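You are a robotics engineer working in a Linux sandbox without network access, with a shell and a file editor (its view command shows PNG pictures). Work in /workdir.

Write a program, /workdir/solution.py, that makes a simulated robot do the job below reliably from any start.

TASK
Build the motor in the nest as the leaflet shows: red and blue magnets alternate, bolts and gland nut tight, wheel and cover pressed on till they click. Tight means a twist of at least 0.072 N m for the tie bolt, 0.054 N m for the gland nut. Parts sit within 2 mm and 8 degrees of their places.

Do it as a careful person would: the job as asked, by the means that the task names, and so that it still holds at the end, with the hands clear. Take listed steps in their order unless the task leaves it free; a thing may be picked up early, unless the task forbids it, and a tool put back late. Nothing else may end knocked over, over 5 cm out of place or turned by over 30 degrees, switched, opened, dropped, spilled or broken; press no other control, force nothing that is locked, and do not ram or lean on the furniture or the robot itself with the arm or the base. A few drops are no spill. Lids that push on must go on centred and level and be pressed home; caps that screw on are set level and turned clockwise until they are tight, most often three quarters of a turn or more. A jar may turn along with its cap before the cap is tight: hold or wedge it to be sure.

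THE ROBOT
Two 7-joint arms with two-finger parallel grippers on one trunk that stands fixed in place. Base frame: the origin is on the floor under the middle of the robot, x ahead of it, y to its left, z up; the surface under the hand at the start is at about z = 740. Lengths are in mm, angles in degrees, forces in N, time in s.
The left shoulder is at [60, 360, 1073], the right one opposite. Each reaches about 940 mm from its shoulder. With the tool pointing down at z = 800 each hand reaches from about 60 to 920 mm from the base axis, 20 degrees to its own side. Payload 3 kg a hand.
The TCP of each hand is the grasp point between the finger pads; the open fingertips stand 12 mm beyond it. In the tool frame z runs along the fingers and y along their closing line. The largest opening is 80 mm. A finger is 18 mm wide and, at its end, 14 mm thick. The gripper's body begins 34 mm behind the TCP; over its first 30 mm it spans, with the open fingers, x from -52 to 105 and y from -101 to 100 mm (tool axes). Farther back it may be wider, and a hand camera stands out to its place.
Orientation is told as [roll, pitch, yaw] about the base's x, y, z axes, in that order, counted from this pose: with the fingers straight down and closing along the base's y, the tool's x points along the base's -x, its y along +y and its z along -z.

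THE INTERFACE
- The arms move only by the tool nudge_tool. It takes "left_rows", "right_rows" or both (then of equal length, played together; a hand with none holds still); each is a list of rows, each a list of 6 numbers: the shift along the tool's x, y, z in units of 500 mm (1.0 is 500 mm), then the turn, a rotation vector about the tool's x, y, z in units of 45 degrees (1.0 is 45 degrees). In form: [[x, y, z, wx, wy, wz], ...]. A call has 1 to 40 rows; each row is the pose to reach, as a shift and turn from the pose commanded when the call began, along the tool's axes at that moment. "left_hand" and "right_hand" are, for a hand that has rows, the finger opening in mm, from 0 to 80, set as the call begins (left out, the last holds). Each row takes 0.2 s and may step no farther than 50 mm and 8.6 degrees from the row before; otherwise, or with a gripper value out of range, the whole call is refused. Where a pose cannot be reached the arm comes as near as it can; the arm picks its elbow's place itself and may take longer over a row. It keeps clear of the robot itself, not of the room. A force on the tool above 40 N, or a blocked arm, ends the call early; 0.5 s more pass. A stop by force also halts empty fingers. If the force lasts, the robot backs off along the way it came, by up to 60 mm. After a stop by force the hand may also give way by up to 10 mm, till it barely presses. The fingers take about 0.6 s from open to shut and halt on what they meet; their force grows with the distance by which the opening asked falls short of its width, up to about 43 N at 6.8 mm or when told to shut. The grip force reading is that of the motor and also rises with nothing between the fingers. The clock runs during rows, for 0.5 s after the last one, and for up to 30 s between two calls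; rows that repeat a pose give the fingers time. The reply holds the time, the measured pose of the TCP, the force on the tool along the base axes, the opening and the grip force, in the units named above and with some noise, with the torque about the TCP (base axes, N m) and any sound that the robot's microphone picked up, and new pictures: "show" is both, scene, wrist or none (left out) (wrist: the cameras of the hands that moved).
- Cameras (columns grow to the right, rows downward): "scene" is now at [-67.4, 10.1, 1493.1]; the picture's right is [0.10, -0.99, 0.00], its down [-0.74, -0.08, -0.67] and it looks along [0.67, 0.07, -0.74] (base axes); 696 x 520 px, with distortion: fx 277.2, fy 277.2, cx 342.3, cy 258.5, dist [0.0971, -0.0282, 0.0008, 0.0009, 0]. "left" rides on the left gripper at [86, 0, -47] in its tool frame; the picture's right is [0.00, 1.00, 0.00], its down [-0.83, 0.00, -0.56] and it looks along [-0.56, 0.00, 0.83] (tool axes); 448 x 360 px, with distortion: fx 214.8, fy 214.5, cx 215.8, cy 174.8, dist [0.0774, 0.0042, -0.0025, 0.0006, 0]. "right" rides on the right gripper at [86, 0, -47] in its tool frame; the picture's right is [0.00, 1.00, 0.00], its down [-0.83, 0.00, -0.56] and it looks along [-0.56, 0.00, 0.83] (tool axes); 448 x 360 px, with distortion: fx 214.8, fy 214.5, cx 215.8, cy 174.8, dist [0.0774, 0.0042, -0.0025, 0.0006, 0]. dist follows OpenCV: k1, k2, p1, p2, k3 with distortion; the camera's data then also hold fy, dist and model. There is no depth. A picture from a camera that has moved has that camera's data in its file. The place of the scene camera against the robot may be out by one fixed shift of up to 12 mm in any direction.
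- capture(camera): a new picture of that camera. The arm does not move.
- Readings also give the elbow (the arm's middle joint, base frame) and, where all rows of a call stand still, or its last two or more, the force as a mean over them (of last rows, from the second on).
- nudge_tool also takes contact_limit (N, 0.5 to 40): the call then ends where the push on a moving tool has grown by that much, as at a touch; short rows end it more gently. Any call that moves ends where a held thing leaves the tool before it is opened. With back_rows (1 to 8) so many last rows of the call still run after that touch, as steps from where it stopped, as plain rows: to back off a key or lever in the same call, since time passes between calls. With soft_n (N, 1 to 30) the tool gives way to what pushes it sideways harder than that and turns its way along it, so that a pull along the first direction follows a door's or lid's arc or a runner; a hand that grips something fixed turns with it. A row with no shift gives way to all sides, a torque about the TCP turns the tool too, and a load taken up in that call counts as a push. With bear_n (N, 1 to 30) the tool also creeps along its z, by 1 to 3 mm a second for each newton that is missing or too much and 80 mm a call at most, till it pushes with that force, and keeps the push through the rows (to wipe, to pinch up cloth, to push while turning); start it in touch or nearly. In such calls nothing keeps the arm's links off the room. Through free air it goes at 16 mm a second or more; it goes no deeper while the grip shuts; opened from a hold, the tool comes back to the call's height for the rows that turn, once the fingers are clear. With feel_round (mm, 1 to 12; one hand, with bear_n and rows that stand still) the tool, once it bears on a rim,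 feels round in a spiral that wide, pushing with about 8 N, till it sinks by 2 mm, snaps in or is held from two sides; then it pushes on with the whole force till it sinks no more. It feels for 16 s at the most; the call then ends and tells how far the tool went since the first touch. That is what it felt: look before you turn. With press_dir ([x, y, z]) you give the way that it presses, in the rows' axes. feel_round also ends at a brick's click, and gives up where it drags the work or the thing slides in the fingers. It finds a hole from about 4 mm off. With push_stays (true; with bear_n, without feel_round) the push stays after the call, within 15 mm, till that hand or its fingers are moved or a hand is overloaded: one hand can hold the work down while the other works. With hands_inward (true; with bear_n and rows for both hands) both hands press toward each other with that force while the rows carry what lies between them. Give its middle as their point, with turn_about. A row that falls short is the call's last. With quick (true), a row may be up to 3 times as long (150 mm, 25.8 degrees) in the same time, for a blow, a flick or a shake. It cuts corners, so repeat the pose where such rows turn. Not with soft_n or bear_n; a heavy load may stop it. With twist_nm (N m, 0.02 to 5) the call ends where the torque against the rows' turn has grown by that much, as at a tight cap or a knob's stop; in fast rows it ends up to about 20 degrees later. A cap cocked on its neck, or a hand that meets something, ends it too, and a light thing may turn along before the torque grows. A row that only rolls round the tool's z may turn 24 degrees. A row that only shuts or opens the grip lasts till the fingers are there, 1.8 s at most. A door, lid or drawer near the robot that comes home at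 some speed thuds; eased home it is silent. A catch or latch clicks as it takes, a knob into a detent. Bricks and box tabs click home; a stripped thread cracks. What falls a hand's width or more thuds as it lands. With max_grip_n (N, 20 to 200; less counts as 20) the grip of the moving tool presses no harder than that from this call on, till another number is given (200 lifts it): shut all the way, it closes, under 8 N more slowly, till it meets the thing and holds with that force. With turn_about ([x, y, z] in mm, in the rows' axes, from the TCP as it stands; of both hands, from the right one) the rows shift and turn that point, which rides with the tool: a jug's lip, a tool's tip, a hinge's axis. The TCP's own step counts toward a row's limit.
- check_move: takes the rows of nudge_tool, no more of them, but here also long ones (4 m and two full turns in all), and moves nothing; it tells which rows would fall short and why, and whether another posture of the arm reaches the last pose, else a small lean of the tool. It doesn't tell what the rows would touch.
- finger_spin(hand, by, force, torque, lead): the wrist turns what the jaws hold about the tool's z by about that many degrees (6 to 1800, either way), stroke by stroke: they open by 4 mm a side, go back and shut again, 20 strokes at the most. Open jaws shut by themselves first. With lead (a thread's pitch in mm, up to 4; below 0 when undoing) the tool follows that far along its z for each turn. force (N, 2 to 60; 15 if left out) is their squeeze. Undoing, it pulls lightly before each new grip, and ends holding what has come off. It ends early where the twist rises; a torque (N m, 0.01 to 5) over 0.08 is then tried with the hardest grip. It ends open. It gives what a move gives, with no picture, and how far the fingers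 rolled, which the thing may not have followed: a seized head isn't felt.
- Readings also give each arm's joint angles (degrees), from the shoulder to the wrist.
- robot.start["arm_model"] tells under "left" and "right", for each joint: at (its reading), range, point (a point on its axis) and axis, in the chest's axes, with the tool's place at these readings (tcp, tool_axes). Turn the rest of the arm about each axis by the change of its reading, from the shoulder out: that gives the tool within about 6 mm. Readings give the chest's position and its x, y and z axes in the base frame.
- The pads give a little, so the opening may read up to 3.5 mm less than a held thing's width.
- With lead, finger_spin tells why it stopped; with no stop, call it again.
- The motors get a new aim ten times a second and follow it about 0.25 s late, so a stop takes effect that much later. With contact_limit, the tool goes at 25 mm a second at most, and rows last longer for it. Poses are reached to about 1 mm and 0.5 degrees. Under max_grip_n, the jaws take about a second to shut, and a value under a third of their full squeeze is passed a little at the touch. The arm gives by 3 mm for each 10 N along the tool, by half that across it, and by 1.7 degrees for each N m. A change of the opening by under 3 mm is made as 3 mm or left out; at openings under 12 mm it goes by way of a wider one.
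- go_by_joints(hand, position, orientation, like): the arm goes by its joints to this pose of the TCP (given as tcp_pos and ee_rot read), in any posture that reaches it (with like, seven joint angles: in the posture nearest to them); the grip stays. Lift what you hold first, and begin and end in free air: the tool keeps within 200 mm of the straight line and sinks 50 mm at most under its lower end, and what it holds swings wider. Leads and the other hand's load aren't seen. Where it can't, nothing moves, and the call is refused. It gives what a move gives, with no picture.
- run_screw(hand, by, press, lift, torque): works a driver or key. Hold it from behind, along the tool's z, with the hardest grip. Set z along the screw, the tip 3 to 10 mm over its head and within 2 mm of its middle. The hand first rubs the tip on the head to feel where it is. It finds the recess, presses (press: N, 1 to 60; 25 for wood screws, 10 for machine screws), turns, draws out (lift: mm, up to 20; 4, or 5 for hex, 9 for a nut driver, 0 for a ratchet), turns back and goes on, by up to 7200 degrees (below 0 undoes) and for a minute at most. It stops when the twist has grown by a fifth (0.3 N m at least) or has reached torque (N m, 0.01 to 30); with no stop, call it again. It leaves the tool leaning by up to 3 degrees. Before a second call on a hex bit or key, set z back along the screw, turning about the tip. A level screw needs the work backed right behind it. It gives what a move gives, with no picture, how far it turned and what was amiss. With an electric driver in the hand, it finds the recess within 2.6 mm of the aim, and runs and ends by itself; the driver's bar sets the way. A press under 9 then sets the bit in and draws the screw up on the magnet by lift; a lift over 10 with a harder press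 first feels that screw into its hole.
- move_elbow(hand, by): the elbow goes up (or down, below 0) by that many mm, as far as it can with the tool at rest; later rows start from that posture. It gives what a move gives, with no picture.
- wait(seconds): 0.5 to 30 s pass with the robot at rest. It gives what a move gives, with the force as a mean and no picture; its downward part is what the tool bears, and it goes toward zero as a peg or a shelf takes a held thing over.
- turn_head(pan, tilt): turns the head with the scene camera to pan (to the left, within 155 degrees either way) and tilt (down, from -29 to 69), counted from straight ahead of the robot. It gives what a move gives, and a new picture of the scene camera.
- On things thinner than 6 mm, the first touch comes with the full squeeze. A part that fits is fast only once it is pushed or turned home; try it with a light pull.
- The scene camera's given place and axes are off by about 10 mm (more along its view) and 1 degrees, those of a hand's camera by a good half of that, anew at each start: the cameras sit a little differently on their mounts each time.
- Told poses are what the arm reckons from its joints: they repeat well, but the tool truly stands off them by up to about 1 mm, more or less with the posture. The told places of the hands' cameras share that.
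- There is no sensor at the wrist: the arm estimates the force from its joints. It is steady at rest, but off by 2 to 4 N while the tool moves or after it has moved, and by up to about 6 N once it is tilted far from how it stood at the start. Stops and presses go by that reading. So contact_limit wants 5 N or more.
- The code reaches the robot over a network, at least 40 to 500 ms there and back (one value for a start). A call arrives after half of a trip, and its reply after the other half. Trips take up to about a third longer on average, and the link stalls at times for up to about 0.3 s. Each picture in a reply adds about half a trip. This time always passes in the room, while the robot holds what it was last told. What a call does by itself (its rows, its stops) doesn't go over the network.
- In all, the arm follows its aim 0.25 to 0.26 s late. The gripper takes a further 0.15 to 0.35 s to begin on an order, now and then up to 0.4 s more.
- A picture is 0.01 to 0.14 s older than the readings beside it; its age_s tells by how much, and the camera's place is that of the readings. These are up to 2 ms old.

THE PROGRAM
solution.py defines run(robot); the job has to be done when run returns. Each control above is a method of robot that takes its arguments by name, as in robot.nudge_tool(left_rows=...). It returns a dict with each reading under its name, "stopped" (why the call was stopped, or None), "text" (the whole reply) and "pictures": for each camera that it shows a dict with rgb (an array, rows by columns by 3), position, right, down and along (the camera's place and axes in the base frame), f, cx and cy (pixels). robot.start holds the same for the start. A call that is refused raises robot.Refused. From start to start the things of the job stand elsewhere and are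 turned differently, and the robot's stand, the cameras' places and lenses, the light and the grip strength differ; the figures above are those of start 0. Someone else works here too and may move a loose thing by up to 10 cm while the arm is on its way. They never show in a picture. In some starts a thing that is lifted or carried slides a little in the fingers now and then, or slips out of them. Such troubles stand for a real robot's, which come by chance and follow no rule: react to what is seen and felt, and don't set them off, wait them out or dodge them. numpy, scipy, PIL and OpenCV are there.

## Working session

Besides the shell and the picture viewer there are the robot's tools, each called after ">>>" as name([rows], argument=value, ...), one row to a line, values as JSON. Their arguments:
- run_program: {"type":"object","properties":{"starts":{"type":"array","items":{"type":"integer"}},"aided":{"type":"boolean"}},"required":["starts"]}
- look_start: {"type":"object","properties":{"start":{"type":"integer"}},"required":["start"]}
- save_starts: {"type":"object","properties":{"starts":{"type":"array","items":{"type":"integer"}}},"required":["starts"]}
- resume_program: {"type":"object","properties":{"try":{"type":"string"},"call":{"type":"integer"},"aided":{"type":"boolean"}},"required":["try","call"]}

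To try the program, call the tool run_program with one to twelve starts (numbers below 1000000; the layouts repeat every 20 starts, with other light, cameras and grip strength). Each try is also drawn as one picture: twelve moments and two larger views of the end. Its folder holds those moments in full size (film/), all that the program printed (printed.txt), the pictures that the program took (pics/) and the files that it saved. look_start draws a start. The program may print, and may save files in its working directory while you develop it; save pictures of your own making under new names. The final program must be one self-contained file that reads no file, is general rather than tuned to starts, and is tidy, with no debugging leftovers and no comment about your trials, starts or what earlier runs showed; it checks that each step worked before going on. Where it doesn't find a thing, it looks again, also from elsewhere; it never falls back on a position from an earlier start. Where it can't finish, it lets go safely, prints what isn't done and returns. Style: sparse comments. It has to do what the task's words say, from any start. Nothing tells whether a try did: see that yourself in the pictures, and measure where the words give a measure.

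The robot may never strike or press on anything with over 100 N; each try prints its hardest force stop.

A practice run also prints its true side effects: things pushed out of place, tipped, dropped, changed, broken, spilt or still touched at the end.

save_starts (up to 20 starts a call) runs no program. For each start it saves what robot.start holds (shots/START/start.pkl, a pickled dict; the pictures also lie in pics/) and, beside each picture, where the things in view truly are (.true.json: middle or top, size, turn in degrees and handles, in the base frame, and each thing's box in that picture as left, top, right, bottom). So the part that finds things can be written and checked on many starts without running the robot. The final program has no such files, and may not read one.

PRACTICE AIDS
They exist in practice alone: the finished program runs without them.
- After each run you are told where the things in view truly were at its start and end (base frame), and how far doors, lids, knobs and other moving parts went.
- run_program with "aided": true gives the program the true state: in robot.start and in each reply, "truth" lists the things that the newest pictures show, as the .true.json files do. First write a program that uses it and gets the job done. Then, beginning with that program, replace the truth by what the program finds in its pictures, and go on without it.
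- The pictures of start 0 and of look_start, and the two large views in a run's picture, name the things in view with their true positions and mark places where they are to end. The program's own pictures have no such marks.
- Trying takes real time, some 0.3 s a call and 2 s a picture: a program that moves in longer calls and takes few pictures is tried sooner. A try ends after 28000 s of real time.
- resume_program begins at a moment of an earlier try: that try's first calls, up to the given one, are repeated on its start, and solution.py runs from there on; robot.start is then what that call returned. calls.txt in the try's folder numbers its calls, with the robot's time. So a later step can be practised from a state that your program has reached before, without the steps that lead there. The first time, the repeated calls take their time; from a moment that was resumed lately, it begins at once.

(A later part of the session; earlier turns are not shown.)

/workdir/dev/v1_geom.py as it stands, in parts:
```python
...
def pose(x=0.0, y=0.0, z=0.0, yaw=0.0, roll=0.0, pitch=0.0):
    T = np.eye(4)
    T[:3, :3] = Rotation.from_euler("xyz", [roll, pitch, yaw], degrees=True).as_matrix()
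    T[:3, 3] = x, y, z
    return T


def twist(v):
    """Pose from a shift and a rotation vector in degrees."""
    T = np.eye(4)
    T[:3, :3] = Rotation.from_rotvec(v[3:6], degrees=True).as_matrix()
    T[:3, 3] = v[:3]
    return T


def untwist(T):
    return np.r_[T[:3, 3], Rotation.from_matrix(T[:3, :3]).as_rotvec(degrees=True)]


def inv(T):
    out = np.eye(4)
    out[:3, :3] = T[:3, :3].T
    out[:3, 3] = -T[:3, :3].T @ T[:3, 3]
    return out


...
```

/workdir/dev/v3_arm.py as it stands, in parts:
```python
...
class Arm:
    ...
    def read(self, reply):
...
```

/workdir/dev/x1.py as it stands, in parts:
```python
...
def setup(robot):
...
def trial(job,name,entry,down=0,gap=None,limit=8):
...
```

```bash
cd /workdir/dev; cat v3_arm.py v4_job.py v5_skills.py
```

```text
# ---------------------------------------------------------------- arms

TABLE = 740.0
TIP = 12.0
MOUNT = pose(85.8, 0, -47.3) @ pose(yaw=90, roll=-34.27)
WRIST_BACK, WRIST_OUT, STRETCH = 207.0, 88.0, 712.0


def hand_points():
    """Points on the underside of the hand, in the tool's frame."""
    def sheet(xs, ys, z):
        return [(x, y, z) for x in xs for y in ys]
    ring = [(48 * np.cos(a), 48 * np.sin(a), -100) for a in np.arange(0, 6.28, 0.3)]
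    return np.array(sheet((-22, -11, 0, 11, 22), np.linspace(-101, 101, 21), -34)
                    + sheet((-32, -42, -52), (-20, -10, 0, 10, 20), -34)
                    + sheet((72, 83, 94, 105), (-16, -5, 5, 16), -33) + sheet((35, 47, 60), (-6, 6), -58) + ring, float)


HAND = hand_points()


def finger_points(gap):
    return np.array([(x, side * (gap / 2 + y), z) for side in (-1, 1) for x in (-9, 0, 9)
                     for y, z in ((0, TIP), (7, TIP), (14, TIP), (20, -8), (26, -24))])


def tool_at(x, y, z, yaw=0.0):
    return pose(x, y, z, yaw) @ DOWN


class Arm:
    """One arm. Its poses are in the frame that its camera's reported place defines."""

    def __init__(self, robot, side):
        self.robot, self.side = robot, side
        self.sign = 1 if side == "left" else -1
        start = robot.start
        model = start["arm_model"][side]
        self.shoulder = np.array(start["chest position"]) + np.array(model["point"][0]) @ np.array(start["chest axes"])
        self.fix, self.bias, self.calibrated = np.eye(4), np.zeros(3), False
        self.holding = None
        self.read(start)
        self.aim = self.told.copy()
        self.opening = self.gap

    def read(self, reply):
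        key = self.side + "_"
        roll, pitch, yaw = reply[key + "ee_rot"]
        self.told = pose(*reply[key + "tcp_pos"], yaw, roll, pitch) @ DOWN
        self.force = np.array(reply[key + "contact_force"], float)
        self.gap, self.joints = reply[key + "finger_gap"], reply[key + "joint angles"]
        self.reply = reply
        return reply

    @property
    def tool(self):
        return shifted(self.told, *-self.bias)

    @property
    def target(self):
        return shifted(self.aim, *-self.bias)

    def call(self, name, **arguments):
        """A control that leaves the arm where it has come to."""
        reply = self.read(getattr(self.robot, name)(**arguments))
        self.aim = self.told.copy()
        return reply

    def bearing(self, T):
        d = T[:2, 3] - self.shoulder[:2]
        return np.degrees(np.arctan2(d[1], d[0]))

    def swing(self, T):
        """The last joint's angle for this pose, about: it can go from -209 to 119."""
        return wrap(self.sign * (yaw_of(T) - self.bearing(T)) + 45) - 45

    def wrist(self, T):
        axis = T[:3, 2]
        centre = T[:3, 3] - WRIST_BACK * axis
        back = self.shoulder - centre
        back -= (back @ axis) * axis
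        return centre + WRIST_OUT * back / np.linalg.norm(back)

    def stretch(self, T):
        return float(np.linalg.norm(self.wrist(T) - self.shoulder))

    def reaches(self, T, spare=0.0):
        return 290 < self.stretch(T) < STRETCH - spare and -197 < self.swing(T) < 108

    def drawn_in(self, T, spare=8.0):
        """The pose, moved level toward the shoulder as far as the reach demands."""
        back = np.r_[self.shoulder[:2] - T[:2, 3], 0]
        for _ in range(4):
            T = shifted(T, *back / np.linalg.norm(back) * max(0.0, self.stretch(T) - STRETCH + spare))
        return T

    def between(self, A, B, step=40.0, turn=7.5):
        """Poses from A to B, turning the way that the wrist allows."""
        spin = self.sign * (self.swing(B) - self.swing(A)) + self.bearing(B) - self.bearing(A)
        lean_a, lean_b = (untwist(pose(yaw=-yaw_of(T)) @ T @ DOWN)[3:] for T in (A, B))
        if abs(wrap(spin)) < 30 and abs(spin) > 180:
            spin = wrap(spin)
        angle = abs(spin) + np.linalg.norm(lean_b - lean_a)
        n = int(max(1, np.ceil(np.linalg.norm(B[:3, 3] - A[:3, 3]) / step), np.ceil(angle / turn)))
        return [pose(*A[:3, 3] + s * (B[:3, 3] - A[:3, 3]), yaw_of(A) + s * spin)
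                @ twist(np.r_[0, 0, 0, lean_a + s * (lean_b - lean_a)]) @ DOWN for s in np.arange(1, n + 1) / n]

    def play(self, poses, gap=None, rest=0, show=False, **options):
        """Runs through the poses; returns the reason if the arm was stopped on the way."""
        poses = [shifted(T, *self.bias) for T in poses]
        poses += [poses[-1]] * rest
        if gap is not None:
            self.opening = options[self.side + "_hand"] = float(np.clip(gap, 0, 80))
        while poses:
            steps = [untwist(inv(self.aim) @ T) for T in poses[:40]]
            n = next((i for i, s in enumerate(steps) if np.linalg.norm(s[3:]) > 120), len(steps))
            if show and n == len(poses):
                options["show"] = "wrist"
            options[self.side + "_rows"] = [[float(v) for v in np.r_[s[:3] / 500, s[3:] / 45]] for s in steps[:n]]
            reply = self.read(self.robot.nudge_tool(**options))
            options.pop(self.side + "_hand", None)
            self.aim, poses = poses[n - 1], poses[n:]
            if reply["stopped"]:
                self.aim = self.told.copy()
                return reply["stopped"]
            if np.linalg.norm(self.aim[:3, 3] - self.told[:3, 3]) > 16:
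                self.aim = self.told.copy()
                return "fell short"
        return None

    def move(self, *targets, step=40.0, turn=7.5, **options):
        poses, last = [], self.target
        for T in targets:
            poses += self.between(last, T, step, turn)
            last = T
        return self.play(poses, **options)

    def grip(self, gap, rest=3, **options):
        return self.play([self.target], gap=gap, rest=rest, **options)

    def view(self):
        """The picture that came with the last reply, or a new one."""
        pictures = self.reply.get("pictures") or {}
        if self.side in pictures:
            view = View(pictures[self.side], self.fix, gap=self.gap)
            view.tool = view.told @ inv(MOUNT)
            self.bias += (0.6 if self.calibrated else 1.0) * (self.told[:3, 3] - view.tool[:3, 3] - self.bias)
            return view
        self.play([self.target], rest=2, show=True)
        return self.view()


# ---------------------------------------------------------------- the bench

class Failed(Exception):
    pass


class Part:
    """grip: the TCP's height on the part, the width there and the turns at which the jaws may close (None: any)."""

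    def __init__(self, name, shape, seat, grip, width, jaws=None, period=0, home=None, spare=10.0):
        self.name, self.shape, self.seat, self.period, self.home = name, shape, seat, period, home
        self.grip, self.width, self.jaws, self.spare = grip, width, jaws, spare
        self.pose, self.fitted = None, False


def kit():
    square, lengthwise = (0, 90, 180, 270), (90, 270)
    return [
        Part("flange", FLANGE, pose(z=40), 13.5, 60, square, 90, spare=12),
        Part("front bearing", BEARING, pose(z=46), 16, 26, home=pose(80, 211, 17)),
        Part("rotor", ROTOR, pose(z=17), 94, 9.6, period=90, spare=26),
        Part("blue magnet 1", MAGNET, pose(*SLOTS[0], 64, 90), 32, 12, lengthwise, 180, pose(-50, -188, 4), 6),
        Part("blue magnet 2", MAGNET, pose(*SLOTS[2], 64, 90), 32, 12, lengthwise, 180, pose(-50, -224, 4), 6),
        Part("red magnet 1", MAGNET, pose(*SLOTS[1], 64), 32, 12, lengthwise, 180, pose(-50, -116, 4), 6),
        Part("red magnet 2", MAGNET, pose(*SLOTS[3], 64), 32, 12, lengthwise, 180, pose(-50, -152, 4), 6),
        Part("balance ring", RING, pose(z=93.5), 15.5, 16, home=pose(80, 327, 17)),
        Part("stator", STATOR, pose(z=50), 53, 59.5, (0, 45, 135, 180, 225, 315), 360, spare=14),
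        Part("rear bearing", BEARING, pose(z=101), 14.5, 26, home=pose(80, 269, 17)),
        Part("washer", WASHER, pose(z=109), 9, 24, home=pose(80, 385, 17)),
        Part("shield", SHIELD, pose(z=100), 16, 60, square, 90, spare=12),
        *(Part(f"bolt {i + 1}", BOLT, pose(*c, 46), 76, 8.8, home=pose(105, -91 - 36 * i, 4), spare=8)
          for i, c in enumerate(BOLT_HOLES)),
        Part("hall board", BOARD, pose(z=117), 10.5, 40.6, (0, 180), 360, pose(-35, -310, 17)),
        Part("wheel", WHEEL, pose(z=122), 14.5, 24),
        Part("cover", COVER, pose(z=112.3), 19, 53, spare=14),
        Part("gland nut", NUT, pose(z=135), 15, 23.6),
        Part("driver", DRIVER, pose(100, -305, 28), 176, 39, (0, 180), 360, pose(100, -305, 28), 20),
    ]


class Plan:
    def __init__(self, cost, arm, grasp, goal):
        self.cost, self.arm, self.grasp, self.goal = cost, arm, grasp, goal


class Bench:
    """What is known to stand where, and moves that keep clear of it."""

    def __init__(self, robot):
        self.robot = robot
        self.arms = [Arm(robot, "left"), Arm(robot, "right")]
        self.parts = {p.name: p for p in kit()}
        self.nest = None
        self.nests = {}

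    def things(self, without=(), near=None, within=260):
        out = [(shape, self.nest) for shape in FIXTURES]
        out += [(p.shape, p.pose) for p in self.parts.values() if p.pose is not None and p not in without]
        if near is None:
            return out
        return [(shape, T) for shape, T in out
                if shape.slabs[0].outline.outside(apply(inv(T), near[:3, 3])) < within]

    def clearance(self, points, without=()):
        """The least distance from these points to anything that they pass over."""
        least = 100.0
        for shape, T in self.things(without) + [(KEEP_OFF, self.nest)]:
            q = apply(inv(T), points)
            upright = T[2, 2] > 0.9
            for slab in shape.slabs:
                above = q[:, 2] - slab.z1 if upright else np.abs(q[:, 2] - (slab.z0 + slab.z1) / 2) - (slab.z1 - slab.z0) / 2
                if above.min() < least:
                    least = min(least, np.maximum(slab.outline.outside(q), above).min())
        return float(least)

    def body_points(self, arm, T):
        wrist = arm.wrist(T)
        back = (arm.shoulder - wrist) / np.linalg.norm(arm.shoulder - wrist)
        side = np.cross(back, (0, 0, 1))
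        ball = [wrist + back * b + side * s + (0, 0, z + 0.25 * b) for b in (0, 50, 100, 150)
                for s, z in ((-85, -30), (-55, -55), (-25, -65), (0, -65), (25, -65), (55, -55), (85, -30))]
        return np.vstack([apply(T, HAND), ball])

    def room(self, arm, poses, gap, without=()):
        """Clearance of the hand, its fingers and its load over these poses."""
        points = [finger_points(gap)]
        if arm.holding:
            part, grasp = arm.holding
            a = np.arange(0, 6.28, 0.5)
            r = part.shape.slabs[0].outline.reach
            points.append(apply(inv(grasp), np.c_[r * np.cos(a), r * np.sin(a), 0 * a]))
        points = np.vstack(points)
        return self.clearance(np.vstack([np.vstack([self.body_points(arm, T), apply(T, points)]) for T in poses]), without)

    def home(self, arm):
        return tool_at(340, arm.sign * 390, 1080)

    def travel(self, arm, T, gap=None, **options):
        """Up, across and down to T, as low as is clear."""
        A = arm.target
        width = max(arm.opening, arm.opening if gap is None else gap)
        need = min(22.0, 0.8 * self.room(arm, [A], width), 0.8 * self.room(arm, [T], width))
        best = None
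        for extra in (0, 25, 50, 80, 110, 150, 200, 250, 310):
            z = max(A[2, 3], T[2, 3]) + extra
            a, b = (arm.drawn_in(shifted(P, z=z - P[2, 3])) if z > P[2, 3] + 1 else P for P in (A, T))
            clear = self.room(arm, arm.between(a, b, 12.0, 6.0), width)
            if best is None or clear > best[0]:
                best = clear, a, b
            if clear >= need:
                break
        _, a, b = best
        stops = [P for P in (a, b) if P is not A and P is not T]
        stopped = arm.move(*stops, T, step=30.0 if arm.holding else 45.0, gap=gap, **options)
        if stopped:
            print(f"{arm.side} arm on its way: {stopped}")
        return stopped

    def engage(self, arm):
        """Sends the other arm out of the way."""
        for other in self.arms:
            if other is not arm and np.linalg.norm(other.tool[:3, 3] - self.home(other)[:3, 3]) > 30:
                self.travel(other, self.home(other))

    def look(self, arm, T, gap=None):
        self.travel(arm, T, gap=gap, rest=3, show=True)
        return arm.view()

    # ---- cameras

    def calibrate(self, arm):
        """Finds how the hand's camera sits, and the nest as this arm sees it, from a round of views."""
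        self.engage(arm)
        facing = arm.bearing(self.nest)
        views = []
        for turn, height, ahead, lean in ((0, 230, -60, 0), (0, 150, -15, 0), (95, 150, -15, 0), (-80, 150, -15, 0),
                                          (-80, 165, -15, 22), (-80, 165, -15, -18), (-170, 150, -15, 0),
                                          (-170, 215, 20, 0)):
            centre = shifted(pose(*self.nest[:3, 3], facing + arm.sign * turn), z=40)
            T = centre @ pose(pitch=lean) @ pose(ahead, 0, height - 40) @ DOWN
            views.append(self.look(arm, arm.drawn_in(T)))
        others = [(p.shape, p.pose) for p in self.parts.values() if p.pose is not None and apart(p.pose, self.nest) < 150]
        marks = np.array([(0, 0, 40), (40, 40, 40), (-40, 40, 40), (0, -40, 40)])
        rough = [scan(view, NEST, self.nest, 30, 2.0, others=others, blur=1.6)[0] for view in views]
        seen = [view.project(apply(shifted(self.nest, x, y), marks)) for view, (_, x, y, _) in zip(views, rough)]
        sigma = np.array([6, 6, 6, 0.8, 0.8, 0.8, 20, 20, 0.7, 3])

        def place(x, view):
            return inv(view.told @ twist(x[:6])) @ self.nest @ pose(*x[6:])

        def misfit(x):
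            return np.concatenate([(v.pixels(apply(place(x, v), marks)) - uv).ravel() / 2 for v, uv in zip(views, seen)]
                                  + [x / sigma])

        first = least_squares(misfit, np.zeros(10), loss="cauchy").x
        fit = refine(views, NEST, place, np.zeros(10), sigma / 4, others, (7, 5, 4, 3, 2, 1.5, 1.5), first, 0.15)
        if fit.score < 0.4:
            raise Failed(f"the {arm.side} camera could not be checked against the nest")
        arm.fix, arm.calibrated = twist(fit.x[:6]), True
        self.nests[arm.side] = self.nest @ pose(*fit.x[6:])
        return fit

    # ---- planning

    def plan(self, part, goals, arms=None):
        """The best hand and grasp (tool pose in the part's frame) for taking the part to one of the goals."""
        best = None
        opening = part.width + part.spare
        for arm in arms or self.arms:
            for lean in (0, 10, -10, 20, -20, 30, -30):
                if best and best.cost < 0.9 * abs(lean):
                    break
                for jaw in part.jaws or range(0, 360, 15):
                    grasp = pose(z=part.grip + 0.1 * abs(lean), yaw=jaw) @ pose(pitch=lean) @ DOWN
                    cost = 0.9 * abs(lean) + self.awkward(arm, part.pose @ grasp, opening, part)
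                    if best and cost > best.cost:
                        continue
                    for goal in goals:
                        total = cost + self.awkward(arm, goal @ grasp, opening, part)
                        total += 0.01 * abs(arm.swing(goal @ grasp) - arm.swing(part.pose @ grasp))
                        if total < (best.cost if best else 1e6):
                            best = Plan(total, arm, grasp, goal)
        return best

    def awkward(self, arm, T, opening, part):
        if not (arm.reaches(T) and arm.reaches(shifted(T, z=40), -3)):
            return 1e6
        body = self.clearance(self.body_points(arm, T), [part])
        tips = self.clearance(apply(T, finger_points(opening)), [part, *(p for p in self.parts.values() if p.fitted)])
        swing = arm.swing(T)
        return (0.4 * max(0, arm.stretch(T) - 690) + 0.004 * arm.stretch(T) + 0.015 * abs(swing) + 0.1 * max(0, swing - 85)
                + 0.1 * max(0, -170 - swing) + 0.5 * max(0, 16 - body) + 8 * max(0, 4 - body) + 8 * max(0, 1 - tips))


# ---------------------------------------------------------------- the job

class Job(Bench):
    def goals(self, part, arm=None):
        nest = self.nests.get(arm.side, self.nest) if arm else self.nest
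        return [nest @ part.seat @ pose(yaw=a) for a in range(0, 360, part.period or 15)]

    def settle(self, part, views, T, sigma=(3, 3, 0.4, 4), **options):
        """The part's pose, upright near T, as the views show it."""
        others = self.things([part], T)
        sigma = [*sigma[:3], sigma[3] if part.period else 0.01]
        fit = refine(views, part.shape, lambda x, view: inv(view.camera) @ T @ pose(*x), np.zeros(4), sigma, others,
                     **options)
        return T @ pose(*fit.x), fit

    def overhead(self, arm, part, T):
        """A pose turned like T from which the camera looks steeply down on the part."""
        top = part.pose[2, 3] + part.shape.height
        for height in (55, 80, 110, 150, 200):
            for ahead in (60, 30, 0):
                P = arm.drawn_in(pose(*part.pose[:2, 3], top + height, yaw_of(T)) @ pose(ahead) @ DOWN)
                if self.room(arm, [P], 80) > 15:
                    return P
        return P

    def take(self, part, goals=None, arms=None):
        plan = self.plan(part, goals or self.goals(part), arms)
        arm = plan.arm
        self.engage(arm)
        views = [self.look(arm, self.overhead(arm, part, part.pose @ plan.grasp), 80)]
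        yaws = np.arange(-6, 7, 3) if part.period else [0]
        _, x, y, yaw = scan(views[0], part.shape, part.pose, 6, 1.0, yaws, self.things([part], part.pose))[0]
        part.pose, fit = self.settle(part, views, shifted(part.pose, x, y) @ pose(yaw=yaw))
        plan = self.plan(part, goals or self.goals(part, arm), [arm])
        opening = part.width + part.spare
        hover = shifted(part.pose @ plan.grasp, z=part.shape.height - part.grip + TIP + 10)
        views.append(self.look(arm, hover, min(80, opening + 16)))
        part.pose, fit = self.settle(part, views, part.pose, (1, 1, 0.4, 2), windows=(2.5, 2, 1.5, 1.5))
        T = part.pose @ plan.grasp
        stopped = arm.move(T, gap=opening, contact_limit=10, rest=2)
        plan.grasp = inv(part.pose) @ arm.tool
        arm.grip(0, rest=4, show=True)
        part.pose = None
        arm.holding = part, plan.grasp
        return arm, plan

    def in_hand(self, arm, view, part, grasp, sigma=(2, 0.7, 2, 1, 3, 1)):
        """The grasp as the picture shows it."""
        def place(x, view):
            return inv(view.camera) @ view.tool @ twist(x) @ inv(grasp)
        fit = refine([view], part.shape, place, np.zeros(6), sigma, slack=0.1)
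        return grasp @ inv(twist(fit.x)), fit
```

```bash
cd /workdir/dev; cat h_dev.py mk.py x1.py x2.py dv.py
```

```text
# ================= dev harness
import pickle, time, os
from PIL import Image, ImageDraw
np.set_printoptions(precision=2, suppress=True, linewidth=170)
TRUE_NAME = {"flange": "front flange", "rotor": "slotted rotor", "stator": "wound stator", "shield": "rear shield", "wheel": "encoder wheel", "cover": "encoder cover", "gland nut": "gland nut"}
class Spy:
    def __init__(s, robot, n0=0):
        s._r = robot; s.start = robot.start; s.n = n0; s.truth = {}; s.latest = []; s.note(robot.start); s.Refused = robot.Refused; s.views = []
    def note(s, o):
        if o.get('truth'):
            s.latest = o['truth']
            for t in o['truth']: s.truth[t['name']] = t
    def __getattr__(s, name):
        f = getattr(s._r, name)
        def g(**k):
            s.n += 1; o = f(**k); s.note(o)
            known = ('left_', 'right_', 't:', 'chest', 'head', 'left joints', 'right joints', 'truth')
            extra = [l for l in o['text'].split('\n') if not l.startswith(known)]
            if extra and name not in ('capture',): print(f'   [{s.n} {name}]', ' | '.join(extra)[:400])
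            return o
        return g
def fmt(T): return f"({T[0,3]:.2f},{T[1,3]:.2f},{T[2,3]:.2f} yaw {yaw_of(T):.1f} tilt {min(tilt_of(T),180-tilt_of(T)):.1f})"
def snapshot(job, tag):
    d = dict(parts={k: (p.pose, p.fitted) for k, p in job.parts.items()}, nest=job.nest, nests=job.nests,
             arms=[{k: (v if k != 'holding' or v is None else (v[0].name, v[1])) for k, v in a.__dict__.items() if k not in ('robot', 'reply')} for a in job.arms])
    pickle.dump(d, open(f'state_{job.robot.n}.pkl', 'wb')); print(f'## state {job.robot.n} {tag}')
def restore(job, d):
    for k, (T, f) in d['parts'].items():
        if k in job.parts: job.parts[k].pose, job.parts[k].fitted = T, f
    job.nest, job.nests = d['nest'], d['nests']
    for a, s in zip(job.arms, d['arms']):
        a.__dict__.update(s)
        if a.holding: a.holding = job.parts[a.holding[0]], a.holding[1]
        a.reply = {}
def keep(job, view, tag, **k):
    pickle.dump(dict(rgb=view.rgb, f=view.f, c=view.c, dist=view.dist, told=view.told, camera=view.camera, tool=view.tool, gap=view.gap, tag=tag, truth=job.robot.latest, **k), open(f'view_{job.robot.n:04d}.pkl', 'wb'))
def tell_truth(job, *names):
    for t in job.robot.latest:
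        if any(n in t['name'] for n in names) and np.hypot(t['centre'][0]-job.nest[0,3], t['centre'][1]-job.nest[1,3]) < 45:
            print('      truth', t['name'], np.array(t['centre'][:2])-job.nest[:2,3], np.array(t['foot_top_z'])-740, 'yaw', t['yaw'], 'tilt', t['tilt'])
import sys,os,glob,pickle,base64
src=''.join(open(f).read() for f in sorted(glob.glob('v[0-9]_*.py')))
if sys.argv[1]!='final':
    src+=open('h_dev.py').read()
    if len(sys.argv)>3:
        d=glob.glob(f'../runs/{int(sys.argv[2]):03d}_*')[0]
        src+=f"\nimport base64\nN0={sys.argv[3]}\nSTATE=pickle.loads(base64.b64decode({base64.b64encode(open(f'{d}/state_{sys.argv[3]}.pkl','rb').read())!r}))\n"
    else: src+="\nN0=0\nSTATE=None\n"
    src+=open(sys.argv[1]).read()
open('../solution.py','w').write(src)
compile(src,'s','exec')
START16 = {"flange":(412,68,-48),"stator":(430,-134,210),"shield":(508,291,-47),"rotor":(725,112,91),"wheel":(610,-397,0),"cover":(451,-458,0),"gland nut":(323,-277,0)}
def setup(robot):
    robot=Spy(robot,N0); job=Job(robot)
    if STATE: restore(job,STATE); return job
    job.nest=pose(570,-50,740)
    for k,p in job.parts.items():
        p.pose = job.nest@p.home if p.home is not None else pose(*START16[k][:2],740,START16[k][2])
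    for arm in job.arms:
        f=job.calibrate(arm); print(arm.side,f.x,f.score,f.spread,arm.bias)
    snapshot(job,'calibrated')
    return job
def trial(job,name,entry,down=0,gap=None,limit=8):
    part=job.parts[name]; print('==',name)
    arm,plan=job.take(part)
    v=arm.view(); g,f=job.in_hand(arm,v,part,plan.grasp); keep(job,v,name+' gripped',grasp=plan.grasp)
    print('   ',arm.side,'cost',round(plan.cost,1),'grasp',fmt(plan.grasp),'gap',arm.gap,'force',arm.force,'seen',f.x,round(f.score,2))
    arm.move(shifted(arm.target,z=35),step=10)
    T=plan.goal@plan.grasp
    v=job.look(arm,shifted(T,z=entry+7)); g,f=job.in_hand(arm,v,part,plan.grasp); keep(job,v,name+' hover',grasp=plan.grasp)
    print('    hover seen',f.x,round(f.score,2),'gap',arm.gap,'err',arm.tool[:3,3]-arm.target[:3,3],'force',arm.force)
    snapshot(job,name+' hover')
    s=arm.move(shifted(T,z=down),contact_limit=limit,rest=2,show=True)
    print('    down',arm.tool[:3,3]-T[:3,3],'force',arm.force); tell_truth(job,name.split()[-1] if name[-1] not in '1234' else name.split()[-2]); keep(job,arm.view(),name+' down',grasp=plan.grasp)
    arm.grip(gap or part.width+part.spare); arm.holding=None; part.pose=plan.goal; part.fitted=True
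    v=job.look(arm,job.overhead(arm,part,T)); keep(job,v,name+' after')
    P,f=job.settle(part,[v],plan.goal,(1,1,3,3)); print('    after',f.x,round(f.score,2)); tell_truth(job,name.split()[-1] if name[-1] not in '1234' else name.split()[-2])
    snapshot(job,name+' done')
    return arm,T
def run(robot):
    job=Job(Spy(robot)); arm=job.arms[0]
    def rep(tag):
        e=untwist(arm.told@inv(arm.aim)); print(tag,arm.reply['t'],arm.told[:3,3]-arm.aim[:3,3],e[3:],arm.force)
    def watch(tag,n=3):
        rep(tag)
        for i in range(n): arm.play([arm.target]); rep('     ')
    for T in (tool_at(570,50,950),tool_at(570,-50,920,-60)):
        arm.move(T); watch('far',4)
    for d in ((0,0,-20),(0.5,0,-5),(0,0.4,-5),(0,0,30)):
        arm.move(shifted(arm.target,*d),step=5); watch(f'step5 {d}',2)
    for d in ((0,0,-20),(0.5,0,-5),(0,0.4,-5),(0,0,30)):
        arm.move(shifted(arm.target,*d),contact_limit=8); watch(f'limit {d}',1)
    for d in ((0,0,-30),(0,0,30)):
        arm.move(shifted(arm.target,*d),step=2.5); watch(f'slow {d}',1)
    arm.move(tool_at(740,30,920,-20),rest=5); watch('reach',3)
    for d in ((0,0,-20),(0,0,20)):
        arm.move(shifted(arm.target,*d),step=5); watch(f'step5 {d}',2)
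import pickle,os
from PIL import Image, ImageDraw
for f in sorted(f for f in os.listdir(os.path.dirname(os.path.abspath(__file__))) if f[0]=='v' and f[1].isdigit() and f.endswith('.py')):
    exec(open(os.path.join(os.path.dirname(os.path.abspath(__file__)),f)).read())
np.set_printoptions(precision=2,suppress=True,linewidth=170)
def mkview(s,fix=np.eye(4)):
    T=np.eye(4);T[:3,:3]=s['R'];T[:3,3]=s['p']
    return View(s,fix,T,s['gap'])
def overlay(view,items,others=(),scale=4,half=None,lab='',gain=1.2,size=None):
    pts=[visible_edges(view,sh,inv(view.camera)@T,others)[3] for sh,T in items]
    uv=np.vstack(pts+[view.project(items[0][1][None,:3,3])]); c=(uv.min(0)+uv.max(0))/2
    if half is None: half=int((uv.max(0)-uv.min(0)).max()/2+10)
    if size: scale=size/(2*half)
    u0,v0=np.round(c-half).astype(int)
    im=Image.fromarray(np.clip(view.image*gain,0,255).astype('uint8')).crop((u0,v0,u0+2*half,v0+2*half)).resize((int(2*half*scale),)*2,Image.BICUBIC)
    d=ImageDraw.Draw(im)
    for p,col in zip(pts,[(255,0,255),(0,255,255),(255,255,0),(255,0,0)]*3):
        for u,v in (p-(u0,v0)+.5)*scale: d.rectangle([u-.6,v-.6,u+.6,v+.6],fill=col)
    im=im.rotate(180); ImageDraw.Draw(im).text((3,3),lab,fill=(255,255,0)); return im
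def grid(ims,cols,out='/tmp/a.png'):
    w=max(i.size[0] for i in ims);h=max(i.size[1] for i in ims); W=Image.new('RGB',(w*min(cols,len(ims)),h*((len(ims)+cols-1)//cols)))
    for i,m in enumerate(ims): W.paste(m,((i%cols)*w,i//cols*h))
    W.save(out)
def dims(views,shape,T,others=(),window=2):
    """per curve: radial and z offsets"""
    A={}
    for v in views:
        Q=inv(v.camera)@T; P,N,ids,uv,n=visible_edges(v,shape,Q,others)
        r,w=nearest_edges(v,uv,n,window)
        a=((v.pixels(apply(Q,P+.01*N))-uv)*n).sum(1)/.01; b=((v.pixels(apply(Q,P+[0,0,.01]))-uv)*n).sum(1)/.01
        for i in set(ids):
            k=ids==i; A.setdefault(i,[]).append(np.c_[a[k],b[k],r[k],w[k],np.hypot(P[k,0],P[k,1]),P[k,2]])
    for i in sorted(A):
        M=np.vstack(A[i]); s=np.zeros(2)
        for _ in range(8):
            w=M[:,3]/(1+((M[:,2]-M[:,:2]@s)/.6)**2)**2; s=np.linalg.solve(M[:,:2].T@(M[:,:2]*w[:,None])+np.eye(2)*.5,M[:,:2].T@(w*M[:,2]))
        print(f'   curve {i} r~{M[:,4].mean():.1f} z~{M[:,5].mean():.1f} n={len(M)} dr={s[0]:+.2f} dz={s[1]:+.2f} w={M[:,3].mean():.2f} fit={w.mean():.2f}')
```

```bash
cd /workdir; cat runs/009_start16/printed.txt | cut -c1-150 | head -70; cat runs/008_start16/printed.txt | cut -c1-200
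```

```text
far 1.7 [ 0.3 -0.2 -0.5] [0.1 0.  0.1] [ 0.8 -0.6 -0.1]
      2.8 [ 0.3  0.  -0.4] [0. 0. 0.] [ 0.7 -0.3  0.3]
      3.9 [ 0.3  0.  -0.4] [0. 0. 0.] [ 0.7 -0.4  0.2]
      5.0 [ 0.3  0.  -0.4] [0. 0. 0.] [ 0.7 -0.3  0.2]
      6.1 [ 0.3  0.  -0.4] [0. 0. 0.] [ 0.7 -0.4  0.3]
far 8.6 [ 0.1 -0.2  0.2] [ 0.22  0.01 -0.1 ] [ 0.5  1.4 -0.2]
      9.7 [0.2 0.  0.1] [ 0.14 -0.04  0.1 ] [ 0.4  1.2 -0.5]
      10.8 [0.2 0.  0.1] [ 0.14 -0.04  0.1 ] [ 0.5  1.1 -0.6]
      11.9 [0.2 0.  0.1] [ 0.14 -0.04  0.1 ] [ 0.3  1.1 -0.5]
      12.9 [0.2 0.  0.1] [ 0.14 -0.04  0.1 ] [ 0.4  1.1 -0.6]
step5 (0, 0, -20) 14.7 [0.3 0.  0. ] [ 0.14 -0.04  0.1 ] [ 1.  -0.7 -0.5]
      15.7 [0.2 0.  0.1] [ 0.14 -0.04  0.1 ] [ 0.9 -0.8 -0.5]
      16.9 [0.2 0.1 0. ] [ 0.14 -0.04  0.1 ] [ 0.9 -0.7 -0.5]
step5 (0.5, 0, -5) 18.1 [-0.5 -0.1 -0.4] [0.22 0.01 0.1 ] [ 0.4 -0.8 -0.1]
      19.2 [-0.4 -0.1 -0.2] [ 0.14 -0.04  0.1 ] [ 0.4 -0.9 -0.1]
      20.3 [-0.4 -0.1 -0.2] [ 0.14 -0.04  0.1 ] [ 0.4 -0.9  0. ]
step5 (0, 0.4, -5) 21.6 [-0.3 -0.3  0. ] [0.22 0.01 0.1 ] [ 0.6 -0.9 -0.3]
      22.7 [-0.3 -0.3  0.2] [ 0.14 -0.04  0.1 ] [ 0.7 -0.9 -0.4]
      23.8 [-0.3 -0.3  0.2] [ 0.14 -0.04  0.1 ] [ 0.7 -0.9 -0.3]
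step5 (0, 0, 30) 25.9 [-0.3 -0.2 -0.1] [ 0.14 -0.04  0.1 ] [ 0.6 -0.3 -0.3]
      27.0 [-0.4 -0.3 -0.1] [ 0.14 -0.04  0.1 ] [ 0.7 -0.4 -0.3]
      28.1 [-0.4 -0.3 -0.1] [ 0.14 -0.04  0.1 ] [ 0.7 -0.4 -0.2]
limit (0, 0, -20) 29.8 [-0.2 -0.4 -0.4] [ 0.14 -0.04  0.1 ] [ 1.1 -0.4  0.2]
      30.8 [-0.2 -0.3 -0.4] [ 0.14 -0.04  0.1 ] [ 1.1 -0.3  0.2]
limit (0.5, 0, -5) 31.9 [ 0.  -0.2 -0.4] [0.22 0.01 0.1 ] [ 1.3  0.  -0.3]
      33.0 [ 0.  -0.2 -0.4] [ 0.14 -0.04  0.1 ] [ 1.8  0.4 -0.3]
limit (0, 0.4, -5) 34.1 [-0.3 -0.5 -0.1] [0.22 0.01 0.1 ] [0.7 0.2 0.9]
      35.2 [-0.2 -0.5  0. ] [ 0.14 -0.04  0.1 ] [0.9 0.3 0.9]
limit (0, 0, 30) 37.3 [-0.4 -0.2 -0.4] [ 0.14 -0.04  0.1 ] [0.6 0.2 0. ]
      38.4 [-0.3 -0.2 -0.2] [ 0.14 -0.04  0.1 ] [0.7 0.  0.1]
slow (0, 0, -30) 41.7 [-0.1 -0.2  0. ] [0.22 0.01 0.1 ] [ 0.7 -1.6  0. ]
      42.8 [-0.1 -0.2 -0.1] [ 0.14 -0.04  0.1 ] [ 0.7 -1.5  0. ]
slow (0, 0, 30) 46.0 [ 0.3 -0.3  0.3] [ 0.14 -0.04  0.1 ] [ 1.4 -0.2  0.4]
      47.2 [ 0.2 -0.3  0.1] [ 0.14 -0.04  0.1 ] [ 1.3 -0.1  0.4]
reach 50.3 [-0.4  0.1 -0.1] [ 0.15 -0.16  0.  ] [ 1.1  1.6 -0.5]
      51.4 [-0.4  0.2 -0.1] [ 0.25 -0.2   0.  ] [ 1.1  1.7 -0.4]
      52.5 [-0.4  0.2 -0.1] [ 0.25 -0.2   0.  ] [ 1.2  1.7 -0.3]
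      53.6 [-0.4  0.1 -0.1] [ 0.25 -0.2   0.  ] [ 1.2  1.7 -0.4]
step5 (0, 0, -20) 55.2 [-0.6 -0.1 -0.1] [ 0.25 -0.2   0.  ] [-0.4 -0.3  1.8]
      56.4 [-0.6  0.   0. ] [ 0.25 -0.2   0.  ] [-0.3 -0.3  1.6]
      57.4 [-0.6  0.  -0.1] [ 0.15 -0.16  0.  ] [-0.4 -0.3  1.6]
step5 (0, 0, 20) 59.1 [0.3 0.  0. ] [ 0.15 -0.16  0.  ] [ 0.8 -0.5 -1.1]
      60.2 [ 0.3  0.  -0.3] [ 0.25 -0.2   0.  ] [ 0.7 -0.5 -1.1]
      61.3 [ 0.3  0.  -0.2] [ 0.25 -0.2   0.  ] [ 0.6 -0.5 -1.2]
left [ 1.79  6.71  0.4   0.34 -0.05  0.41  0.47 -0.11 -0.17  0.15] 0.8246308871098037 [0.22 0.2  0.27 0.05 0.07 0.08 0.03 0.03 0.12 0.1 ] [-0.47  0.2   0.18]
right [-2.17  4.12  7.49 -0.56  0.12 -0.04  0.01 -0.97 -0.46 -0.33] 0.8010814241988004 [0.22 0.2  0.27 0.05 0.07 0.08 0.03 0.03 0.14 0.1 ] [ 0.48 -0.34  1.5 ]
## state 21 calibrated
== flange
    right cost 4.8 grasp (-0.13,-0.58,13.38 yaw 89.8 tilt 0.2) gap 59.4 force [ 0.3  0.7 -0.5] seen [-0.31  0.25  0.06 -0.51 -0.07  0.25] 0.64
    hover seen [-0.32  0.3   0.33 -0.49  0.59  0.15] 0.62 gap 59.4 err [-0.12 -0.85 -0.21] force [ 1.4  1.4 -1.3]
## state 28 flange hover
    down [ 0.88 -0.29 -1.63] force [ 3.5  1.6 -0.9]
      truth front flange [0. 0.] [39. 53.] yaw -90.0 tilt 0
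    after [-0.77  1.02 -2.82 -0.02] 0.74
      truth front flange [0. 0.] [37. 51.] yaw -90.0 tilt 0
## state 31 flange done
== front bearing
    left cost 4.7 grasp (0.30,-0.54,16.35 yaw -14.9 tilt 0.0) gap 24.1 force [ 0.3 -1.  -0.5] seen [-2.03 -0.12  0.73 -0.08 -2.55  0.  ] 0.69
    hover seen [-2.54 -0.11  1.25  0.2  -2.94  0.01] 0.65 gap 24.1 err [-0.36 -0.22 -0.56] force [ 2.8 -1.  -0.7]
## state 38 front bearing hover
   [39 nudge_tool] stopped in row 2 (left hand): the force on the tool changed by as much as was asked; the commanded pose now lies on the row's line, as far along as the tool got
    down [-0.17  0.09  1.84] force [ 0.4 -1.7 -1.4]
      truth sealed bearing [1. 0.] [49. 58.] yaw -105.0 tilt 2
    after [ 0.55 -0.26 -2.32  0.  ] 0.77
      truth sealed bearing [0. 0.] [44. 52.] yaw -105.0 tilt 0
## state 41 front bearing done
== rotor
    left cost 5.2 grasp (-0.46,-0.59,94.13 yaw -119.7 tilt 0.0) gap 9.4 force [1.6 0.  0.1] seen [ 0.15  0.17  0.02  0.07 -0.39  0.16] 0.62
    hover seen [ 0.16  0.23  0.13  0.06 -0.78  0.  ] 0.61 gap 9.4 err [0.85 0.08 0.2 ] force [ 1.7 -0.6 -1.7]
## state 47 rotor hover
    down [ 1.08  0.12 -5.31] force [ 2.1 -1.9  2.5]
      truth slotted rotor [0. 0.] [ 12. 127.] yaw 90.0 tilt 0
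    after [-0.11 -1.16 -7.37  0.12] 0.69
      truth slotted rotor [0. 0.] [ 12. 127.] yaw 90.0 tilt 0
## state 50 rotor done
```

```bash
cd /workdir; ls pics start0/pics runs/008_start16 | head -60
```

```text
pics:

runs/008_start16:
calls.txt
film
film.png
pics
printed.txt
solution.py
state_21.pkl
state_28.pkl
state_31.pkl
state_38.pkl
state_41.pkl
state_47.pkl
state_50.pkl
view_0026.pkl
view_0028.pkl
view_0029.pkl
view_0031.pkl
view_0036.pkl
view_0038.pkl
view_0039.pkl
view_0041.pkl
view_0045.pkl
view_0047.pkl
view_0048.pkl
view_0050.pkl

start0/pics:
000_left.json
000_left.png
000_right.json
000_right.png
000_scene.json
000_scene.png
```

```bash
cd /workdir/dev; python3 - <<'E'
import re
s=open('v4_job.py').read()
s=s.replace('FLANGE, pose(z=40), 13.5','FLANGE, pose(z=37), 16').replace('BEARING, pose(z=46)','BEARING, pose(z=44)').replace('ROTOR, pose(z=17)','ROTOR, pose(z=12)')
s=s.replace(', 64, 90)',', 59, 90)').replace(', 64), 32',', 59), 32').replace('z=93.5','z=88.5').replace('STATOR, pose(z=50)','STATOR, pose(z=47)').replace('z=101)','z=96.5)').replace('z=109)','z=104.5)').replace('SHIELD, pose(z=100)','SHIELD, pose(z=97)')
open('v4_job.py','w').write(s)
s=open('v3_arm.py').read()
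s=s.replace('''                return "fell short"
        return None
''','''                return "fell short"
        if rest >= 2 and np.linalg.norm(self.force) < 5 and not any(key.endswith(("_n", "_limit")) for key in options):
            self.aim = self.aim @ twist(untwist(inv(self.aim) @ self.told) * (0.8, 0.8, 0.8, 0.5, 0.5, 0.5))
        return None
''')
open('v3_arm.py','w').write(s)
E
cat > x2.py <<'E'
def run(robot):
    job=setup(robot)
    for k in ('flange','front bearing','rotor'):
        p=job.parts[k]; p.pose=job.nests['left']@p.seat@pose(yaw=90)
    for k in ('blue magnet 1','blue magnet 2','red magnet 1','red magnet 2'):
        trial(job,k,29.5,10.5)
    trial(job,'balance ring',38.5,1)
    trial(job,'stator',80,0)
    trial(job,'rear bearing',30.5,1)
    trial(job,'washer',22.5,4)
    trial(job,'shield',30,-1)
E
cat x1.py x2.py > x.py; python3 mk.py x.py 8 50; tail -3 ../runs/008_start16/calls.txt | cut -c1-200
```

```text
48 146.6 s nudge_tool
49 149.3 s nudge_tool
50 151.6 s nudge_tool
```

>>> resume_program(try="008_start16", call=50, aided=true)

```text
start 16: the program ran to its end; ended at 407 s after 87 calls; force stops 0; side effects: none; picture: runs/010_start16/film.png
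truly, at the start (base frame, mm): front flange middle [412.0, 68.0, 747.0], turned -48.0 degrees; wound stator middle [430.0, -134.0, 766.0], turned 120.0 degrees; rear shield middle [508.0, 291.0, 752.0], turned -47.0 degrees; slotted rotor middle [725.0, 112.0, 797.0], turned 91.0 degrees; sealed bearing middle [650.0, 161.0, 761.0], turned -90.0 degrees; sealed bearing middle [650.0, 219.0, 761.0], turned -90.0 degrees; balance ring middle [650.0, 277.0, 761.0], turned -90.0 degrees; preload washer middle [650.0, 335.0, 758.0], turned -90.0 degrees; red magnet middle [520.0, -166.0, 759.0], turned -90.0 degrees; blue magnet middle [520.0, -238.0, 759.0], turned -90.0 degrees; red magnet middle [520.0, -202.0, 759.0], turned -90.0 degrees; blue magnet middle [520.0, -274.0, 759.0], turned -90.0 degrees; hall board middle [535.0, -360.0, 761.0], turned -90.0 degrees; tie bolt middle [675.0, -141.0, 779.0], turned -90.0 degrees; tie bolt middle [675.0, -177.0, 779.0], turned -90.0 degrees; tie bolt middle [675.0, -213.0, 779.0], turned -90.0 degrees
truly, at the end (base frame, mm): front flange middle [570.0, -50.0, 784.0], turned -90.0 degrees; wound stator middle [569.0, -50.0, 814.0], turned -90.0 degrees; rear shield middle [571.0, -50.0, 849.0], turned -90.0 degrees; slotted rotor middle [570.0, -50.0, 809.0], turned 90.0 degrees; preload washer middle [570.0, -50.0, 846.0], turned -135.0 degrees; blue magnet middle [520.0, -238.0, 759.0], turned -90.0 degrees; hall board middle [535.0, -360.0, 761.0], turned -90.0 degrees; tie bolt middle [675.0, -141.0, 779.0], turned -90.0 degrees; tie bolt middle [675.0, -177.0, 779.0], turned -90.0 degrees; tie bolt middle [675.0, -213.0, 779.0], turned -90.0 degrees; tie bolt middle [675.0, -249.0, 779.0], turned -90.0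 degrees; encoder wheel middle [610.0, -397.0, 745.0], turned 138.0 degrees; encoder cover middle [451.0, -458.0, 756.0], turned 88.0 degrees; gland nut middle [323.0, -277.0, 748.0], turned 49.0 degrees; electric cross screwdriver middle [669.0, -357.0, 899.0], turned -90.0 degrees; way bar (green end pushed in: it drives in; red: o middle [664.0, -357.0, 848.0], slid to 5.0 (shut -5.0, open 5.0)
truly, parts that move: way bar (green end pushed in: it drives in; red: o slides from -5 (shut) to 5 (open) mm: 5 at the start, 5 to 5 on the way, 5 at the end
 127.] yaw -112.0 tilt 2
    after [0.42 0.01 0.63 0.  ] 0.64
      truth sealed bearing [0. 0.] [44. 52.] yaw -106.0 tilt 0
      truth balance ring [0. 0.] [89. 97.] yaw -126.0 tilt 0
## state 97 balance ring done
== stator
    right cost 11.8 grasp (0.21,-0.35,53.27 yaw 180.0 tilt 0.3) gap 59.6 force [-0.4  1.8  2.1] seen [-0.48  0.47  0.21 -0.14  0.37  0.03] 0.67
    hover seen [-0.68  0.67  0.22 -0.06  0.53  0.13] 0.63 gap 59.6 err [-0.05 -0.36 -0.98] force [ 0.6  0.7 -6.1]
## state 105 stator hover
    down [ 0.3  -0.09  0.09] force [ 0.1  1.4 -4.5]
      truth wound stator [-1.  0.] [ 48. 100.] yaw -90.0 tilt 0
    after [ 0.13 -0.86 -0.36 -0.31] 0.87
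      truth wound stator [-1.  0.] [ 48. 100.] yaw -90.0 tilt 0
## state 108 stator done
== rear bearing
    left cost 4.5 grasp (-0.17,-0.35,14.96 yaw -15.0 tilt 0.1) gap 24.1 force [ 1.2 -1.2  1.6] seen [-1.01 -0.11  1.36  0.03 -2.9   0.  ] 0.72
    hover seen [-0.81 -0.11  0.73  0.35 -1.38  0.01] 0.68 gap 24.1 err [ 0.02 -0.01 -0.05] force [ 2.2 -1.4 -0.4]
## state 116 rear bearing hover
    down [0.21 0.08 1.17] force [ 1.4 -1.1 -0.5]
      truth sealed bearing [0. 0.] [44. 52.] yaw -106.0 tilt 0
      truth sealed bearing [0. 0.] [ 99. 107.] yaw -120.0 tilt 0
    after [ 0.67 -0.15  0.22  0.  ] 0.74
      truth sealed bearing [0. 0.] [44. 52.] yaw -106.0 tilt 0
      truth sealed bearing [0. 0.] [ 97. 105.] yaw -120.0 tilt 0
## state 119 rear bearing done
== washer
    left cost 4.5 grasp (0.55,0.11,9.41 yaw -0.2 tilt 0.1) gap 22.9 force [ 1.2 -0.3  0.5] seen [-0.65  0.49  0.41 -0.17  1.61  0.01] 0.59
    hover seen [ 0.84  0.34  0.51 -0.46 -1.7   0.  ] 0.86 gap 22.9 err [ 0.13 -0.07 -0.23] force [ 2.2 -0.1 -0.7]
## state 125 washer hover
    down [0.38 0.3  4.56] force [ 2.3 -0.8  1. ]
      truth preload washer [0. 1.] [109. 111.] yaw -135.0 tilt 1
    after [0.09 0.24 0.69 0.  ] 0.64
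      truth preload washer [0. 0.] [105. 107.] yaw -134.0 tilt 0
## state 128 washer done
== shield
    left cost 5.3 grasp (-0.62,-0.09,15.61 yaw -0.1 tilt 0.1) gap 59.4 force [ 1.7 -1.  -0.6] seen [ 0.14  0.32 -0.22  0.01 -0.39 -0.09] 0.61
    hover seen [-0.37  0.3  -0.1   0.02 -0.37  0.01] 0.61 gap 59.4 err [ 0.1  -0.08 -0.07] force [ 1.1 -0.2 -2. ]
## state 134 shield hover
    down [ 0.15 -0.76 -0.66] force [ 1.  -2.1  1.4]
      truth rear shield [0. 0.] [ 97. 122.] yaw -90.0 tilt 0
    after [ 0.34  0.78 -1.23 -0.33] 0.63
      truth rear shield [1. 0.] [ 97. 120.] yaw -90.0 tilt 0
## state 137 shield done
```

```bash
cd /workdir; grep -v "sealed bearing \[0. 0.\] \[44" runs/010_start16/printed.txt | cut -c1-220 | head -52
```

```text
== blue magnet 1
    right cost 30.1 grasp (-0.46,-0.66,34.26 yaw 90.2 tilt 20.0) gap 10.8 force [ 2.7  2.3 -1.3] seen [ 0.12  0.03  0.14 -0.07 -0.13  0.01] 0.4
   [56 nudge_tool] stopped in row 4 (right hand): the held thing left the tool; the commanded pose is now the measured one
    hover seen [-1.07  0.06 -0.39 -0.07 -1.43 -0.02] 0.0 gap 0.0 err [1.46 1.35 6.17] force [ 0.2  0.8 11.5]
## state 57 blue magnet 1 hover
   [58 nudge_tool] stopped in row 1 (right hand): the force on the tool changed by as much as was asked; the commanded pose now lies on the row's line, as far along as the tool got
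    down [ 2.56  0.52 42.09] force [ 0.3  0.8 -0.9]
    after [-0.85  0.86  1.62 -0.06] 0.94
## state 60 blue magnet 1 done
== blue magnet 2
    right cost 30.9 grasp (-0.16,-0.37,34.09 yaw 90.2 tilt 20.0) gap 11.0 force [ 1.4  1.1 -1.2] seen [ 0.11 -0.01  0.22 -0.07  0.1   0.06] 0.4
    hover seen [-0.58 -0.07 -0.65  0.04 -0.34  0.05] 0.52 gap 10.8 err [ 0.11 -0.09  0.02] force [ 1.3  0.7 -0.9]
## state 66 blue magnet 2 hover
    down [ 0.29  0.29 10.22] force [ 0.4  0.6 -0.1]
      truth blue magnet [-11.   0.] [68. 98.] yaw 0.0 tilt 1
    after [-0.16  0.09  0.16 -0.08] 0.92
      truth blue magnet [-11.   0.] [59. 88.] yaw 0.0 tilt 0
## state 69 blue magnet 2 done
== red magnet 1
    right cost 32.2 grasp (0.66,-0.10,33.94 yaw 89.7 tilt 19.8) gap 10.8 force [ 0.   1.  -1.8] seen [ 0.11 -0.04  0.33  0.11  0.28 -0.03] 0.6
    hover seen [ 0.05  0.01  0.41 -0.02 -0.2  -0.  ] 0.54 gap 10.8 err [-0.07  0.01 -0.11] force [ 1.8  1.4 -1.7]
## state 75 red magnet 1 hover
    down [ 0.09  0.36 10.55] force [ 0.8  1.8 -0.4]
      truth red magnet [ 1. 11.] [69. 98.] yaw -90.0 tilt 1
      truth blue magnet [-11.   0.] [59. 89.] yaw -1.0 tilt 0
    after [ 0.1   0.09  0.42 -0.45] 0.94
      truth red magnet [ 1. 12.] [59. 88.] yaw -90.0 tilt 0
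      truth blue magnet [-11.   0.] [59. 88.] yaw -1.0 tilt 0
## state 78 red magnet 1 done
== red magnet 2
    right cost 29.0 grasp (0.17,-0.14,34.25 yaw 90.0 tilt 19.9) gap 10.8 force [1.6 1.4 0.5] seen [ 0.42  0.11  0.8  -0.1  -0.06  0.05] 0.23
    hover seen [ 0.04  0.08  0.79 -0.45 -0.51  0.19] 0.68 gap 10.8 err [-0.07  0.01  0.06] force [-0.2  3.  -1.3]
## state 84 red magnet 2 hover
    down [-0.25  0.06 10.13] force [ 0.5  2.  -0.9]
      truth red magnet [ 0. 11.] [59. 89.] yaw -90.0 tilt 0
      truth red magnet [  0. -12.] [68. 98.] yaw -90.0 tilt 0
      truth blue magnet [-11.   0.] [59. 89.] yaw -1.0 tilt 0
    after [ 0.3   0.25  0.4  -0.14] 0.96
      truth red magnet [ 0. 11.] [59. 88.] yaw -90.0 tilt 0
      truth red magnet [  0. -12.] [59. 88.] yaw -90.0 tilt 0
      truth blue magnet [-11.   0.] [59. 88.] yaw 0.0 tilt 0
## state 87 red magnet 2 done
== balance ring
    left cost 7.0 grasp (0.38,0.05,16.96 yaw -15.0 tilt 0.2) gap 14.8 force [ 0.6 -1.2  7.1] seen [ 0.44  0.38  0.22 -0.01 -0.18  0.  ] 0.51
    hover seen [-0.04  0.4   0.74  0.05 -0.72  0.01] 0.56 gap 14.8 err [-0.14  0.15  0.02] force [ 0.5 -0.7 -1. ]
## state 94 balance ring hover
   [95 nudge_tool] stopped in row 2 (left hand): the force on the tool changed by as much as was asked; the commanded pose now lies on the row's line, as far along as the tool got
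    down [-0.74  0.07 29.43] force [ 1.1 -1.6 -1.3]
      truth balance ring [-1.  1.] [118. 127.] yaw -112.0 tilt 2
    after [0.42 0.01 0.63 0.  ] 0.64
      truth balance ring [0. 0.] [89. 97.] yaw -126.0 tilt 0
## state 97 balance ring done
```

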